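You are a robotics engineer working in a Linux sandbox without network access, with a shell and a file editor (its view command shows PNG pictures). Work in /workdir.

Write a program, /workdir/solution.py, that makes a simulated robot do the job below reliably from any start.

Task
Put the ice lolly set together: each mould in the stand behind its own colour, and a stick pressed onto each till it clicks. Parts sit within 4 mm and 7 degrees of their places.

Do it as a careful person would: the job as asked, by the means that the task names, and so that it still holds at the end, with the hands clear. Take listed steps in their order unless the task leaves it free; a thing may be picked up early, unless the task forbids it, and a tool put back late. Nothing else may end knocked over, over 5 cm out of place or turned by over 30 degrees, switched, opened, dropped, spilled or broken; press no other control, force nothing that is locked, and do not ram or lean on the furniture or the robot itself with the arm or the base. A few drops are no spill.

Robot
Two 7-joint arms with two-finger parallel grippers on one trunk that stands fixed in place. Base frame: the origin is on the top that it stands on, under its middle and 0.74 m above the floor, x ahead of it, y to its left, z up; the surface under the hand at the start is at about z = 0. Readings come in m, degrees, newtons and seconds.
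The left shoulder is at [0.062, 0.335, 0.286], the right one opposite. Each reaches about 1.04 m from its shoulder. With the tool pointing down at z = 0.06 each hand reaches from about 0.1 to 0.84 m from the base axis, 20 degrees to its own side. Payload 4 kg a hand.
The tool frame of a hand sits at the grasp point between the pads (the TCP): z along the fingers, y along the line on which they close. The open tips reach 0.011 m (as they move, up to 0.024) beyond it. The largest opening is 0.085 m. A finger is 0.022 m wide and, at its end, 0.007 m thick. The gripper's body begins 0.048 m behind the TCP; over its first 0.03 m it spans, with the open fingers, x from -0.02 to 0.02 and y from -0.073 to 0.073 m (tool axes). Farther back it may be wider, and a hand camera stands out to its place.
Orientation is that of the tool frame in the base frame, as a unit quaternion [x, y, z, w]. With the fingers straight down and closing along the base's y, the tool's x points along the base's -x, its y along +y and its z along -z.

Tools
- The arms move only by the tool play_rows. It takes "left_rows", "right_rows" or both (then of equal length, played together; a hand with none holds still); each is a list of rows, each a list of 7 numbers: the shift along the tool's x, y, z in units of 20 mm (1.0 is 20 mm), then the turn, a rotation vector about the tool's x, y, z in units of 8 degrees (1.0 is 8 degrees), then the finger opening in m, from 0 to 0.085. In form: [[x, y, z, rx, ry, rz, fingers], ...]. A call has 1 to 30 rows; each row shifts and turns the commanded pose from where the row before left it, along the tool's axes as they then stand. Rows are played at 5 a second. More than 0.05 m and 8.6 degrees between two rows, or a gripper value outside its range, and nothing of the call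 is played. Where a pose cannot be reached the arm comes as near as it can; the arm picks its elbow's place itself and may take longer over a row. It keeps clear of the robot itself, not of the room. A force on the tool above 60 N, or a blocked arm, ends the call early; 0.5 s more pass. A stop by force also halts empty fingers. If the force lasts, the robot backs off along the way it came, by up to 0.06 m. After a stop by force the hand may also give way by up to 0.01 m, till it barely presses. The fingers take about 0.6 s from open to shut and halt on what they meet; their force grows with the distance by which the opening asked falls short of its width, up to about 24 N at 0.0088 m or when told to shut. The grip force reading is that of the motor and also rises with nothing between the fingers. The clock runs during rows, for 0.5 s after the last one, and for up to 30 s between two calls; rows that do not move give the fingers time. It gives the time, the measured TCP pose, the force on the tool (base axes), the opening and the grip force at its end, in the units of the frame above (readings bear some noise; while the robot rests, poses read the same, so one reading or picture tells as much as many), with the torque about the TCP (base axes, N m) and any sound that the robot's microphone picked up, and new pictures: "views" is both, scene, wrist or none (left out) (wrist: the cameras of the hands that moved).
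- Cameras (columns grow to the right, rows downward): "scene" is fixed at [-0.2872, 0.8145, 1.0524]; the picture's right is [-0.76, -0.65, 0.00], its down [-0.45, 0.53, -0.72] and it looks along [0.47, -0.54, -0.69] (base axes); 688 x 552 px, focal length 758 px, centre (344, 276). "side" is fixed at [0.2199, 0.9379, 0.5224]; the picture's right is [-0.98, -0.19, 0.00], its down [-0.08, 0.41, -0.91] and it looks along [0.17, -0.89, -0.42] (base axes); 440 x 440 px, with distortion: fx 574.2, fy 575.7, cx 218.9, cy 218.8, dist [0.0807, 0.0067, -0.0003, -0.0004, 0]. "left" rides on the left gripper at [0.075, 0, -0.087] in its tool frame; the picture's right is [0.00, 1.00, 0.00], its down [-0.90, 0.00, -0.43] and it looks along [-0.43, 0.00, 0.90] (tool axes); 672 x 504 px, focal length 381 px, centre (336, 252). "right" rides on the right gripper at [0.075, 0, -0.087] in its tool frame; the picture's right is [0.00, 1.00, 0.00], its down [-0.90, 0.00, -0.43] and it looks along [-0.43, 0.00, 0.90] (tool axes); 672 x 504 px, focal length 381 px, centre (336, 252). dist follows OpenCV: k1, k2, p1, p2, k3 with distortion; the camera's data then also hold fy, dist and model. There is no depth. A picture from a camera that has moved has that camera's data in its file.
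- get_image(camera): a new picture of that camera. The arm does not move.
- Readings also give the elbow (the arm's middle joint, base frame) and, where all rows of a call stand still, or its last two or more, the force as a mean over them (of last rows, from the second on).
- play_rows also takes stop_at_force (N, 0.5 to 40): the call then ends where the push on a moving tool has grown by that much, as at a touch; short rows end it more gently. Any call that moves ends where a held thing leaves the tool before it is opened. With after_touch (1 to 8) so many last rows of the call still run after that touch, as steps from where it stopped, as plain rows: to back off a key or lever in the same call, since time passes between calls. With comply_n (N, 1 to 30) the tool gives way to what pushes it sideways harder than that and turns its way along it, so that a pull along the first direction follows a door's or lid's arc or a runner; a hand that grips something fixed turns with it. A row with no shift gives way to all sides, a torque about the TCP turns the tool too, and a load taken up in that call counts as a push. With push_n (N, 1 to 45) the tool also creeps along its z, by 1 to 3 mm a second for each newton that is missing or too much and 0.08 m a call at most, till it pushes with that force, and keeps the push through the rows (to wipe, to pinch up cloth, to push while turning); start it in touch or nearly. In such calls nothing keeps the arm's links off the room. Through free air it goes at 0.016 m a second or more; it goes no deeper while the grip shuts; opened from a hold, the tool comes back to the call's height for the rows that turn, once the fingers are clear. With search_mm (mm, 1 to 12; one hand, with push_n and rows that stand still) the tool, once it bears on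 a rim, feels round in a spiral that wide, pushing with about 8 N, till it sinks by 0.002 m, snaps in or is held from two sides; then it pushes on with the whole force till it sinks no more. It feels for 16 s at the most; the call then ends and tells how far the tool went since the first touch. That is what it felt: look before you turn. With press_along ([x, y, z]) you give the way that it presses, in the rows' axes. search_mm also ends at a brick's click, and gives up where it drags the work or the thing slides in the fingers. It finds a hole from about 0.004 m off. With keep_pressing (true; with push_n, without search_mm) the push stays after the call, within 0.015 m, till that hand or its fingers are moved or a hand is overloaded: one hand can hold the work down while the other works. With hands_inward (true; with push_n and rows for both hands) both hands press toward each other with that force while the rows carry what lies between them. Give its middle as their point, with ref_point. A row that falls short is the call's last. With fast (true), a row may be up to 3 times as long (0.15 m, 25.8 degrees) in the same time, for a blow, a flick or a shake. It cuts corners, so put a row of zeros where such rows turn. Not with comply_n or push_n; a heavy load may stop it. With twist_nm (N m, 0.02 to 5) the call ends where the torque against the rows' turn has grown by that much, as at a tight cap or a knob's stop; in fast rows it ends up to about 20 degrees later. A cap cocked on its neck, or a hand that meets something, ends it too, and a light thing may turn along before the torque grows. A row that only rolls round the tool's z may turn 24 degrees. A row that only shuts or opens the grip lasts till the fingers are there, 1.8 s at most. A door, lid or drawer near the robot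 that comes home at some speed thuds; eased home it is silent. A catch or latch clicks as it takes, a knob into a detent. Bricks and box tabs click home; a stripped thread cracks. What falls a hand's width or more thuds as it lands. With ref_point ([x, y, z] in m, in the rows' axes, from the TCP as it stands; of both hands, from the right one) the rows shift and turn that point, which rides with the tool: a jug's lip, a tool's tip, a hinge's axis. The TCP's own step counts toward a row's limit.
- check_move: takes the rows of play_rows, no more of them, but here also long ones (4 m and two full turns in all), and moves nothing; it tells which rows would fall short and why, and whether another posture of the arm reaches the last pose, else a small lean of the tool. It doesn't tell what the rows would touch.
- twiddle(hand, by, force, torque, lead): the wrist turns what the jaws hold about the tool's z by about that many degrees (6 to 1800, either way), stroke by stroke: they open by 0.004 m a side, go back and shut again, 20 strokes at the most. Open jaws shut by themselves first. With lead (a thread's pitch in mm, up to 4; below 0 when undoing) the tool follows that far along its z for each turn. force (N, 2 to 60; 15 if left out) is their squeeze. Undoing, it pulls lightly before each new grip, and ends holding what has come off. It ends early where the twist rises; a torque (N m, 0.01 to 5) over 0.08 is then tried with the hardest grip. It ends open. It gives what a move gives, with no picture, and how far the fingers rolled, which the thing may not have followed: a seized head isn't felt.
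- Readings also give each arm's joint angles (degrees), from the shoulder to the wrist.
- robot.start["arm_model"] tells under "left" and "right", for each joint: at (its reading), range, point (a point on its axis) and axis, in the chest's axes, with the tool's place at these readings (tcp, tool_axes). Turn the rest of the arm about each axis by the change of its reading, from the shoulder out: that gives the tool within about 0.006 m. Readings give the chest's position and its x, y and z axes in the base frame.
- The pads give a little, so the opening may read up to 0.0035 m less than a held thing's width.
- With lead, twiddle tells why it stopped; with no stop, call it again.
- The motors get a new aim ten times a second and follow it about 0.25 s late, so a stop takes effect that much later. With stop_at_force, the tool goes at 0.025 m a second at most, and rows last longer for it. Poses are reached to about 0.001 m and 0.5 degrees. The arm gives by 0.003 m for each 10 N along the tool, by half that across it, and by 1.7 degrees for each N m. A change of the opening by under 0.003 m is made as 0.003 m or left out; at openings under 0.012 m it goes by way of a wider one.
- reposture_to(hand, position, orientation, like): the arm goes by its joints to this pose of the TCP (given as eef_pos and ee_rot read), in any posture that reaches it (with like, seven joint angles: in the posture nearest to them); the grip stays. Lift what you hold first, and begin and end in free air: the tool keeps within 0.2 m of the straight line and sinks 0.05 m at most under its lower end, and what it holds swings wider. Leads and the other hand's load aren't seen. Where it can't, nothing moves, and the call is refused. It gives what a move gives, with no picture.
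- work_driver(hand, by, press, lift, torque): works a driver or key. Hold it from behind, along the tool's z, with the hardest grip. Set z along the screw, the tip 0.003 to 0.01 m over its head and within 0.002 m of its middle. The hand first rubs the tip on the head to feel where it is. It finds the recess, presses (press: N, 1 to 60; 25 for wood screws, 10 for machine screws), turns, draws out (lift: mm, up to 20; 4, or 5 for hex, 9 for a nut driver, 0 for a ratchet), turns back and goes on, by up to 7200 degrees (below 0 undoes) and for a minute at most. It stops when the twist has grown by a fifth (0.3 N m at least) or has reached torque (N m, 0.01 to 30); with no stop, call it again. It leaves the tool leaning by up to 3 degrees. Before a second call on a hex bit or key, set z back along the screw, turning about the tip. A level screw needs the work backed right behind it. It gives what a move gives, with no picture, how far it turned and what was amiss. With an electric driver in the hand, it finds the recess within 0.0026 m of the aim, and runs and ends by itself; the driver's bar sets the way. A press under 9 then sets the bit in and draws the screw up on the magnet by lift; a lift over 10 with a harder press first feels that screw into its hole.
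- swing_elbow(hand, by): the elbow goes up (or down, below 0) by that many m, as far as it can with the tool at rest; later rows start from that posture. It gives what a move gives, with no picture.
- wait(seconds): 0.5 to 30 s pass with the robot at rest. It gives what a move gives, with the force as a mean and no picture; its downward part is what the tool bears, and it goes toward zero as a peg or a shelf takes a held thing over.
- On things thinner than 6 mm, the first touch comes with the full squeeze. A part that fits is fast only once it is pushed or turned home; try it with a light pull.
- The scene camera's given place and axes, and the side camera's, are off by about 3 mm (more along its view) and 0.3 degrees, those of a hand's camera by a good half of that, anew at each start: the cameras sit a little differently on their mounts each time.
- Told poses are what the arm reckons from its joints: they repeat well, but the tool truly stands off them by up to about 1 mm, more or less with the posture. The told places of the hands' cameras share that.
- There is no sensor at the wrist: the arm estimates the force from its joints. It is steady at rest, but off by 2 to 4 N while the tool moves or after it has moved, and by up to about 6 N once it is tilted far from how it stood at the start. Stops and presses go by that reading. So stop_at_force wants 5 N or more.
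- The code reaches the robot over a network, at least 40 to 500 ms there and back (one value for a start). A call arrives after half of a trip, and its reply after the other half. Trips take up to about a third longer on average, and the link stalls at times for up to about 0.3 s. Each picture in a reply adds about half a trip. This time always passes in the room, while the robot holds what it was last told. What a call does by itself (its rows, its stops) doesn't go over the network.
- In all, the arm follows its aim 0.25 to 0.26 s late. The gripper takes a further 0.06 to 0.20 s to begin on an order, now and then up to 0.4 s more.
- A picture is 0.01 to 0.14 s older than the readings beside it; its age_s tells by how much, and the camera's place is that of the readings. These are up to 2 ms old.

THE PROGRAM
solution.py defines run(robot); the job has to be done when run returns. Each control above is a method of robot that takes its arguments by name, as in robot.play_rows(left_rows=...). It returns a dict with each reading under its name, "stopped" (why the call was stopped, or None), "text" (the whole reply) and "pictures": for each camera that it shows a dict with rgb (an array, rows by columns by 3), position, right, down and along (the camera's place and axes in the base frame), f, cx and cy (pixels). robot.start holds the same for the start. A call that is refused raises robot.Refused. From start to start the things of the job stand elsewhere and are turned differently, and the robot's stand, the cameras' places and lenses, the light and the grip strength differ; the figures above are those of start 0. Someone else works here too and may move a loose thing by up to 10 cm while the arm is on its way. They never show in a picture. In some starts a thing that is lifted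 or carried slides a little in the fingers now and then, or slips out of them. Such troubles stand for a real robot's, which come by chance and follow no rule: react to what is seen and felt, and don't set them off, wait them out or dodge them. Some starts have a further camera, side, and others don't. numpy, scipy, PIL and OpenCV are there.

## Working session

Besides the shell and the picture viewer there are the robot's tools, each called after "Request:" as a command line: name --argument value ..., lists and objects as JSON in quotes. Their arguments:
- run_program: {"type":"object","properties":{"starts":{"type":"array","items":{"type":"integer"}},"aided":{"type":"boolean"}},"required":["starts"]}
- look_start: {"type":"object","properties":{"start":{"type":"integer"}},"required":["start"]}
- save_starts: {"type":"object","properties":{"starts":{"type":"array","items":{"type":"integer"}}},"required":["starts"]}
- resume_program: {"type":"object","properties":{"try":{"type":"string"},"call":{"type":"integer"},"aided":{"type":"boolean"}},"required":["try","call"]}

Start 0 reads:
clock: 0.0
left_eef_pos: [0.4881, 0.4021, 0.2656]
left_ee_rot: [0.001, 1.0, 0.0, 0.0]
left_force: [0.0, 0.0, 0.0]
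left_ft_torque: [0.0, 0.0, 0.0]
left_width: 0.0853
left_finger_force: 0.0
left_joint angles: [17.8, 21.6, 39.0, 91.8, -14.1, 71.7, -156.2]
left_elbow: [0.2129, 0.2881, 0.676]
right_eef_pos: [0.3736, -0.0426, 0.3394]
right_ee_rot: [0.0, 1.0, -0.001, 0.0]
right_force: [0.0, 0.0, 0.0]
right_ft_torque: [0.0, 0.0, 0.0]
right_width: 0.0853
right_finger_force: 0.0
right_joint angles: [36.3, 16.1, -8.2, 81.7, 2.3, 82.5, 135.5]
right_elbow: [0.157, -0.266, 0.6902]
chest position: [-0.0001, -0.0002, 0.2858]
chest axes: [[1.0, 0.0, 0.0], [0.0, 1.0, 0.0], [0.0, 0.0, 1.0]]
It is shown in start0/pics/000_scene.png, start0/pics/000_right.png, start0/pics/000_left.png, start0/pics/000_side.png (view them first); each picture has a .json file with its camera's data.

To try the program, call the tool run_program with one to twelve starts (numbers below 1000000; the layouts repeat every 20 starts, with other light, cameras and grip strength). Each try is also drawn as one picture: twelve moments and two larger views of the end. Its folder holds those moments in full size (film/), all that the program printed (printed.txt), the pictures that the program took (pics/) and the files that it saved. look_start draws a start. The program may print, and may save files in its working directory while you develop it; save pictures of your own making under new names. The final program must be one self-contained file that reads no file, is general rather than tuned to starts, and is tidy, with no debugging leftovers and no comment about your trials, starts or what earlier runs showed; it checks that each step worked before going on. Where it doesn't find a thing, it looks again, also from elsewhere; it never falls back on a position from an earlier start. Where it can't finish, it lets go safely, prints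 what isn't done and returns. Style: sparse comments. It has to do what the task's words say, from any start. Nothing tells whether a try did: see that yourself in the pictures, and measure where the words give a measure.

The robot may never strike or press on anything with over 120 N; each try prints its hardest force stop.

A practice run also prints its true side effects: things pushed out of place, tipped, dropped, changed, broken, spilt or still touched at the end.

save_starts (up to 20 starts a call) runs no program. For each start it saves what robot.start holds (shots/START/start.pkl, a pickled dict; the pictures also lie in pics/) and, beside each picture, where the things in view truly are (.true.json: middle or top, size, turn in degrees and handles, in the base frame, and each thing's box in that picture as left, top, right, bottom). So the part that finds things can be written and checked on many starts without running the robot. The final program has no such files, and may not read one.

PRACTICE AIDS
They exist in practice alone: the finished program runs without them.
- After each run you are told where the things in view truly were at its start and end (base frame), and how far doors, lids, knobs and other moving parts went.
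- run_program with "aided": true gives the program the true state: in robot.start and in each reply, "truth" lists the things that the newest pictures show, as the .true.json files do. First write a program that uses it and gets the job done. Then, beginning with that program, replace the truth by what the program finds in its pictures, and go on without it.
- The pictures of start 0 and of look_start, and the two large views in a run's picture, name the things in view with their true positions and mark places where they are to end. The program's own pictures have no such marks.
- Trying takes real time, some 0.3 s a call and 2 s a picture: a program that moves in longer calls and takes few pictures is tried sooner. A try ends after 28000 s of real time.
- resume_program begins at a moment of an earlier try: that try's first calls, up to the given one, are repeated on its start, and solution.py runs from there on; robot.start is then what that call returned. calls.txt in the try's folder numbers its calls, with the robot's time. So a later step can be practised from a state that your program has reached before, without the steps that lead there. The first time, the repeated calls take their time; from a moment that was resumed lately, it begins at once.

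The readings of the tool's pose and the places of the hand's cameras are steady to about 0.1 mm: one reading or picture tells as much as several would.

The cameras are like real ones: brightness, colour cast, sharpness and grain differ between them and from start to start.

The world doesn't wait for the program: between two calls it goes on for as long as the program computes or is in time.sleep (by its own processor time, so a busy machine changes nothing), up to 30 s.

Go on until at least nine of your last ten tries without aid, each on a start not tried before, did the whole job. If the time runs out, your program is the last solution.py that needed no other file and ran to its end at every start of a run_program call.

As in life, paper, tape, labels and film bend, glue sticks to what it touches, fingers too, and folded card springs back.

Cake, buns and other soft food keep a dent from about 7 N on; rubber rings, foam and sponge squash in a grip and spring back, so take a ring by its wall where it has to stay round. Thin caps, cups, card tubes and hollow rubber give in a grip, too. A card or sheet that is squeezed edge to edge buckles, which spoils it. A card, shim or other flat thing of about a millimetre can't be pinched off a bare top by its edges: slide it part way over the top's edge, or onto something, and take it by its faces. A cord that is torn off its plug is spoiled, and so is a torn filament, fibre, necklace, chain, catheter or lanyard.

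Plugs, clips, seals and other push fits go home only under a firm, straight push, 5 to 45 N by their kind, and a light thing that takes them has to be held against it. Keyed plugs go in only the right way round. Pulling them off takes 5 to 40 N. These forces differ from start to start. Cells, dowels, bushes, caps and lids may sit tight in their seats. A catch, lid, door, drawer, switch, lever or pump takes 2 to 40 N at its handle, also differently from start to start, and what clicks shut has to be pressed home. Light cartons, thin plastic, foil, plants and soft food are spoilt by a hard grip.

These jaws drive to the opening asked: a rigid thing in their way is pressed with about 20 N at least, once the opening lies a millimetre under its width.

```bash
cd /workdir; ls -laR . | head -50; cat start0/pics/*.json; nproc; free -g; python3 -V
```

```text
.:
total 16
drwxr-xr-x  4 agent agent 4096 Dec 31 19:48 .
drwxr-xr-x 22 root  root  4096 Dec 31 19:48 ..
drwxr-xr-x  2 agent agent 4096 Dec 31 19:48 pics
drwxr-xr-x  3 agent agent 4096 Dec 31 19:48 start0

./pics:
total 8
drwxr-xr-x 2 agent agent 4096 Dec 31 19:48 .
drwxr-xr-x 4 agent agent 4096 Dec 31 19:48 ..

./start0:
total 12
drwxr-xr-x 3 agent agent 4096 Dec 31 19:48 .
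drwxr-xr-x 4 agent agent 4096 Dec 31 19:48 ..
drwxr-xr-x 2 agent agent 4096 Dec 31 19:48 pics

./start0/pics:
total 1816
drwxr-xr-x 2 agent agent   4096 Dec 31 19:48 .
drwxr-xr-x 3 agent agent   4096 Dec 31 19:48 ..
-rw-r--r-- 1 agent agent    197 Jan  1  1970 000_left.json
-rw-r--r-- 1 agent agent 438565 Jan  1  1970 000_left.png
-rw-r--r-- 1 agent agent    197 Jan  1  1970 000_right.json
-rw-r--r-- 1 agent agent 445699 Jan  1  1970 000_right.png
-rw-r--r-- 1 agent agent    198 Jan  1  1970 000_scene.json
-rw-r--r-- 1 agent agent 620888 Jan  1  1970 000_scene.png
-rw-r--r-- 1 agent agent    277 Jan  1  1970 000_side.json
-rw-r--r-- 1 agent agent 319562 Jan  1  1970 000_side.png
{"position": [0.4129, 0.4019, 0.3539], "right": [0.0022, 1.0, -0.0016], "down": [0.9031, -0.0013, 0.4295], "along": [0.4295, -0.0024, -0.9031], "f": 380.6, "cx": 336.0, "cy": 252.0, "age_s": 0.032}{"position": [0.2987, -0.0435, 0.4271], "right": [0.0014, 1.0, -0.0023], "down": [0.9031, -0.0003, 0.4295], "along": [0.4295, -0.0026, -0.9031], "f": 380.6, "cx": 336.0, "cy": 252.0, "age_s": 0.02}{"position": [-0.2872, 0.8145, 1.0524], "right": [-0.7561, -0.6545, 0.0], "down": [-0.4548, 0.5255, -0.719], "along": [0.4706, -0.5437, -0.695], "f": 758.3, "cx": 344.0, "cy": 276.0, "age_s": 0.024}{"position": [0.2199, 0.9379, 0.5224], "right": [-0.9814, -0.1919, 0.0], "down": [-0.0809, 0.4139, -0.9067], "along": [0.174, -0.8899, -0.4217], "f": 574.2, "cx": 218.9, "cy": 218.8, "fy": 575.7, "dist": [0.0807, 0.0067, -0.0003, -0.0004, 0], "model": "radial", "age_s": 0.031}2
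               total        used        free      shared  buff/cache   available
Mem:               3           0           3           0           0           3
Swap:              0           0           0
Python 3.13.15
```

View /workdir/start0/pics/000_scene.png

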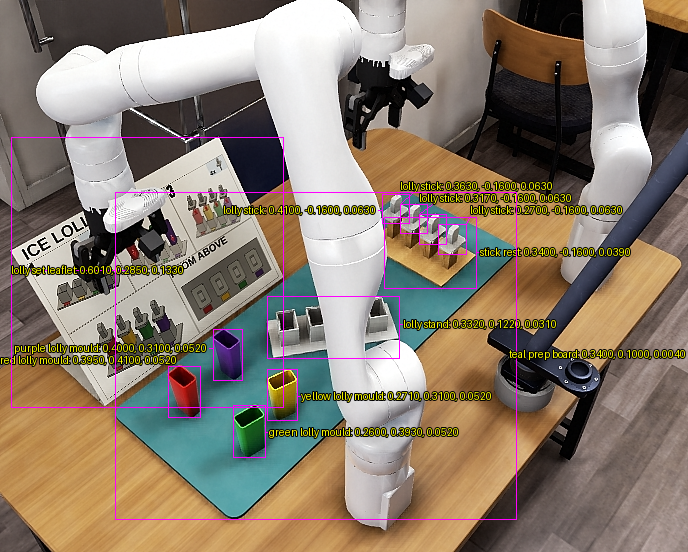

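View /workdir/start0/pics/000_right.png

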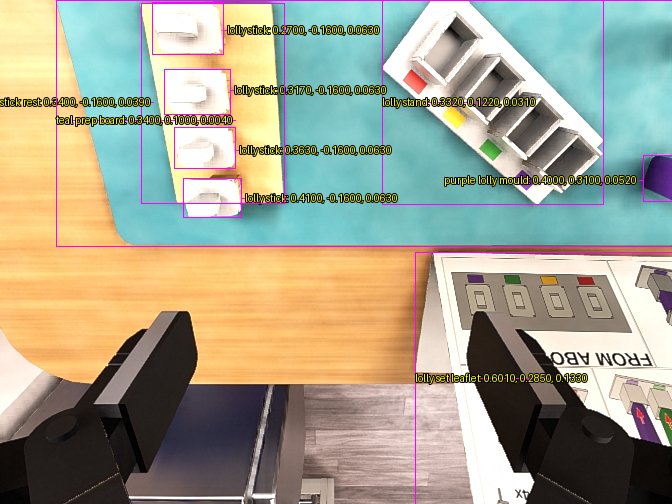

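View /workdir/start0/pics/000_left.png

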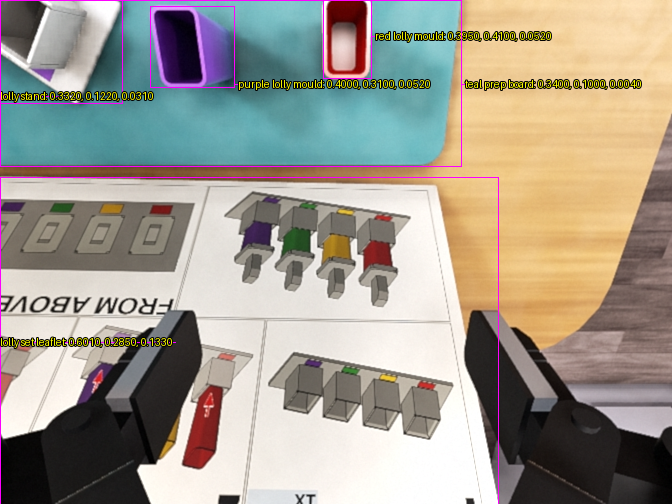

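View /workdir/start0/pics/000_side.png

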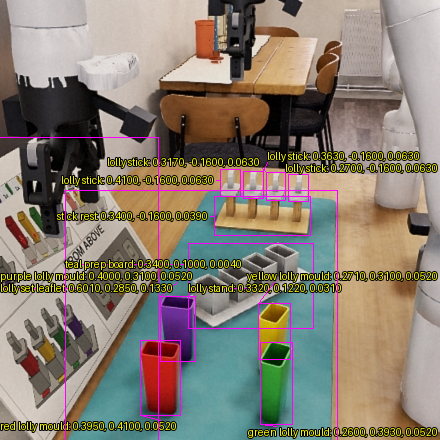

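Request:
save_starts --starts '[0,1,2,3,4,5,6,7,8,9,10,11,12,13,14,15,16,17,18,19]'

```text
shots/0: start.pkl, pics/000_scene.true.json, pics/000_right.true.json, pics/000_left.true.json, pics/000_side.true.json
shots/1: start.pkl, pics/000_scene.true.json, pics/000_right.true.json, pics/000_left.true.json, pics/000_side.true.json
shots/2: start.pkl, pics/000_scene.true.json, pics/000_right.true.json, pics/000_left.true.json, pics/000_side.true.json
shots/3: start.pkl, pics/000_scene.true.json, pics/000_right.true.json, pics/000_left.true.json, pics/000_side.true.json
shots/4: start.pkl, pics/000_scene.true.json, pics/000_right.true.json, pics/000_left.true.json, pics/000_side.true.json
shots/5: start.pkl, pics/000_scene.true.json, pics/000_right.true.json, pics/000_left.true.json, pics/000_side.true.json
shots/6: start.pkl, pics/000_scene.true.json, pics/000_right.true.json, pics/000_left.true.json, pics/000_side.true.json
shots/7: start.pkl, pics/000_scene.true.json, pics/000_right.true.json, pics/000_left.true.json, pics/000_side.true.json
shots/8: start.pkl, pics/000_scene.true.json, pics/000_right.true.json, pics/000_left.true.json, pics/000_side.true.json
shots/9: start.pkl, pics/000_scene.true.json, pics/000_right.true.json, pics/000_left.true.json, pics/000_side.true.json
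shots/10: start.pkl, pics/000_scene.true.json, pics/000_right.true.json, pics/000_left.true.json, pics/000_side.true.json
shots/11: start.pkl, pics/000_scene.true.json, pics/000_right.true.json, pics/000_left.true.json, pics/000_side.true.json
shots/12: start.pkl, pics/000_scene.true.json, pics/000_right.true.json, pics/000_left.true.json, pics/000_side.true.json
shots/13: start.pkl, pics/000_scene.true.json, pics/000_right.true.json, pics/000_left.true.json, pics/000_side.true.json
shots/14: start.pkl, pics/000_scene.true.json, pics/000_right.true.json, pics/000_left.true.json, pics/000_side.true.json
shots/15: start.pkl, pics/000_scene.true.json, pics/000_right.true.json, pics/000_left.true.json, pics/000_side.true.json
shots/16: start.pkl, pics/000_scene.true.json, pics/000_right.true.json, pics/000_left.true.json, pics/000_side.true.json
shots/17: start.pkl, pics/000_scene.true.json, pics/000_right.true.json, pics/000_left.true.json, pics/000_side.true.json
shots/18: start.pkl, pics/000_scene.true.json, pics/000_right.true.json, pics/000_left.true.json, pics/000_side.true.json
shots/19: start.pkl, pics/000_scene.true.json, pics/000_right.true.json, pics/000_left.true.json, pics/000_side.true.json
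```

```bash
cd /workdir; ls shots/0 shots/0/pics; cat shots/0/pics/000_scene.true.json; python3 -c "
import pickle
d=pickle.load(open('shots/0/start.pkl','rb'))
for k,v in d.items():
    if k=='pictures':
        for c,p in v.items(): print(c,{a:(b if a!='rgb' else b.shape) for a,b in p.items()})
    else: print(k,repr(v))
"; pip list 2>/dev/null
```

```text
shots/0:
pics
start.pkl

shots/0/pics:
000_left.json
000_left.png
000_left.true.json
000_right.json
000_right.png
000_right.true.json
000_scene.json
000_scene.png
000_scene.true.json
000_side.json
000_side.png
000_side.true.json
{"time_s": 0.0, "things": [{"name": "lolly stand", "centre": [0.332, 0.122, 0.031], "size": [0.23, 0.09, 0.046], "yaw": 53.0, "tilt": 0, "foot_top_z": [0.008, 0.054], "box": [267, 296, 399, 358]}, {"name": "red lolly mould", "centre": [0.395, 0.41, 0.052], "size": [0.028, 0.043, 0.088], "yaw": -90.0, "tilt": 0, "foot_top_z": [0.008, 0.096], "box": [168, 366, 200, 417]}, {"name": "yellow lolly mould", "centre": [0.271, 0.31, 0.052], "size": [0.028, 0.043, 0.088], "yaw": -19.0, "tilt": 0, "foot_top_z": [0.008, 0.096], "box": [267, 369, 297, 420]}, {"name": "green lolly mould", "centre": [0.26, 0.393, 0.052], "size": [0.028, 0.043, 0.088], "yaw": 168.0, "tilt": 0, "foot_top_z": [0.008, 0.096], "box": [233, 405, 265, 457]}, {"name": "purple lolly mould", "centre": [0.4, 0.31, 0.052], "size": [0.028, 0.043, 0.088], "yaw": -90.0, "tilt": 0, "foot_top_z": [0.008, 0.096], "box": [213, 329, 242, 380]}, {"name": "lolly stick", "centre": [0.27, -0.16, 0.063], "size": [0.035, 0.05, 0.098], "yaw": 0.0, "tilt": 0, "foot_top_z": [0.014, 0.112], "box": [438, 224, 466, 254]}, {"name": "lolly stick", "centre": [0.317, -0.16, 0.063], "size": [0.035, 0.05, 0.098], "yaw": 0.0, "tilt": 0, "foot_top_z": [0.014, 0.112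], "box": [419, 214, 446, 244]}, {"name": "lolly stick", "centre": [0.363, -0.16, 0.063], "size": [0.035, 0.05, 0.098], "yaw": 0.0, "tilt": 0, "foot_top_z": [0.014, 0.112], "box": [400, 204, 427, 233]}, {"name": "lolly stick", "centre": [0.41, -0.16, 0.063], "size": [0.035, 0.05, 0.098], "yaw": 0.0, "tilt": 0, "foot_top_z": [0.014, 0.112], "box": [382, 194, 409, 223]}, {"name": "lolly set leaflet", "centre": [0.601, 0.285, 0.133], "size": [0.42, 0.193, 0.265], "yaw": -91.0, "tilt": 0, "foot_top_z": [0.0, 0.265], "box": [11, 137, 283, 407]}, {"name": "stick rest", "centre": [0.34, -0.16, 0.039], "size": [0.12, 0.19, 0.062], "yaw": -90.0, "tilt": 0, "foot_top_z": [0.008, 0.07], "box": [384, 217, 476, 288]}, {"name": "teal prep board", "centre": [0.34, 0.1, 0.004], "size": [0.8, 0.3, 0.008], "yaw": -90.0, "tilt": 0, "foot_top_z": [0.0, 0.008], "box": [115, 192, 516, 519]}]}stopped None
text 'clock: 0.0\nleft_eef_pos: [0.4881, 0.4021, 0.2656]\nleft_ee_rot: [0.001, 1.0, 0.0, 0.0]\nleft_force: [0.0, 0.0, 0.0]\nleft_ft_torque: [0.0, 0.0, 0.0]\nleft_width: 0.0853\nleft_finger_force: 0.0\nleft_joint angles: [17.8, 21.6, 39.0, 91.8, -14.1, 71.7, -156.2]\nleft_elbow: [0.2129, 0.2881, 0.676]\nright_eef_pos: [0.3736, -0.0426, 0.3394]\nright_ee_rot: [0.0, 1.0, -0.001, 0.0]\nright_force: [0.0, 0.0, 0.0]\nright_ft_torque: [0.0, 0.0, 0.0]\nright_width: 0.0853\nright_finger_force: 0.0\nright_joint angles: [36.3, 16.1, -8.2, 81.7, 2.3, 82.5, 135.5]\nright_elbow: [0.157, -0.266, 0.6902]\nchest position: [-0.0001, -0.0002, 0.2858]\nchest axes: [[1.0, 0.0, 0.0], [0.0, 1.0, 0.0], [0.0, 0.0, 1.0]]'
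clock 0.0
left_eef_pos [0.4881, 0.4021, 0.2656]
left_ee_rot [0.001, 1.0, 0.0, 0.0]
left_force [0.0, 0.0, 0.0]
left_ft_torque [0.0, 0.0, 0.0]
left_width 0.0853
left_finger_force 0.0
left_joint angles [17.8, 21.6, 39.0, 91.8, -14.1, 71.7, -156.2]
left_elbow [0.2129, 0.2881, 0.676]
right_eef_pos [0.3736, -0.0426, 0.3394]
right_ee_rot [0.0, 1.0, -0.001, 0.0]
right_force [0.0, 0.0, 0.0]
right_ft_torque [0.0, 0.0, 0.0]
right_width 0.0853
right_finger_force 0.0
right_joint angles [36.3, 16.1, -8.2, 81.7, 2.3, 82.5, 135.5]
right_elbow [0.157, -0.266, 0.6902]
chest position [-0.0001, -0.0002, 0.2858]
chest axes [[1.0, 0.0, 0.0], [0.0, 1.0, 0.0], [0.0, 0.0, 1.0]]
scene {'position': array([-0.2872,  0.8145,  1.0524]), 'right': array([-0.7561, -0.6545,  0.    ]), 'down': array([-0.4548,  0.5255, -0.719 ]), 'along': array([ 0.4706, -0.5437, -0.695 ]), 'f': 758.3, 'cx': 344.0, 'cy': 276.0, 'age_s': 0.024, 'rgb': (552, 688, 3)}
right {'position': array([ 0.2987, -0.0435,  0.4271]), 'right': array([ 0.0014,  1.    , -0.0023]), 'down': array([ 9.031e-01, -3.000e-04,  4.295e-01]), 'along': array([ 0.4295, -0.0026, -0.9031]), 'f': 380.6, 'cx': 336.0, 'cy': 252.0, 'age_s': 0.02, 'rgb': (504, 672, 3)}
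left {'position': array([0.4129, 0.4019, 0.3539]), 'right': array([ 0.0022,  1.    , -0.0016]), 'down': array([ 0.9031, -0.0013,  0.4295]), 'along': array([ 0.4295, -0.0024, -0.9031]), 'f': 380.6, 'cx': 336.0, 'cy': 252.0, 'age_s': 0.032, 'rgb': (504, 672, 3)}
side {'position': array([0.2199, 0.9379, 0.5224]), 'right': array([-0.9814, -0.1919,  0.    ]), 'down': array([-0.0809,  0.4139, -0.9067]), 'along': array([ 0.174 , -0.8899, -0.4217]), 'f': 574.2, 'cx': 218.9, 'cy': 218.8, 'fy': 575.7, 'dist': array([ 0.0807,  0.0067, -0.0003, -0.0004,  0.    ]), 'model': 'radial', 'age_s': 0.031, 'rgb': (440, 440, 3)}
arm_model {'left': {'at': [17.76, 21.58, 38.99, 91.82, -14.12, 71.66, -156.2], 'range': [[-175.0, 175.0], [-126.0, 126.0], [-175.0, 175.0], [2.0, 145.0], [-175.0, 175.0], [-117.0, 117.0], [-175.0, 175.0]], 'point': [[0.06, 0.33, -0.1283], [0.0616, 0.3351, 0.0], [0.1373, 0.3176, 0.1957], [0.213, 0.2881, 0.3898], [0.3961, 0.3619, 0.3227], [0.4882, 0.4022, 0.2893], [0.4882, 0.402, 0.1218]], 'axis': [[0.0, 0.0, -1.0], [0.3051, 0.9523, 0.0], [0.3502, -0.1122, 0.9299], [-0.3201, 0.9187, 0.2314], [0.8687, 0.3821, -0.3152], [-0.4026, 0.9154, -0.0001], [-0.0005, -0.0003, -1.0]], 'slides': [False, False, False, False, False, False, False], 'tcp': [0.4881, 0.402, -0.0202], 'tool_axes': [[-1.0, 0.0011, 0.0005], [0.0011, 1.0, -0.0003], [-0.0005, -0.0003, -1.0]]}, 'right': {'at': [36.35, 16.1, -8.21, 81.67, 2.3, 82.45, 135.45], 'range': [[-175.0, 175.0], [-126.0, 126.0], [-175.0, 175.0], [2.0, 145.0], [-175.0, 175.0], [-117.0, 117.0], [-175.0, 175.0]], 'point': [[0.06, -0.33, -0.1283], [0.0632, -0.3343, 0.0], [0.114, -0.3049, 0.2022], [0.1565, -0.2657, 0.4045], [0.2993, -0.1163, 0.3772], [0.374, -0.0425, 0.3631], [0.3738, -0.0425, 0.1957]], 'axis': [[0.0, 0.0, 1.0], [-0.5926, 0.8055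, 0.0], [-0.2234, -0.1644, -0.9608], [-0.6971, 0.7159, 0.0396], [-0.7065, -0.6952, 0.1325], [-0.7014, 0.7127, -0.0003], [0.0006, 0.001, 1.0]], 'slides': [False, False, False, False, False, False, False], 'tcp': [0.3737, -0.0427, 0.0536], 'tool_axes': [[-1.0, 0.0001, 0.0006], [0.0001, 1.0, -0.001], [-0.0006, -0.001, -1.0]]}}
```

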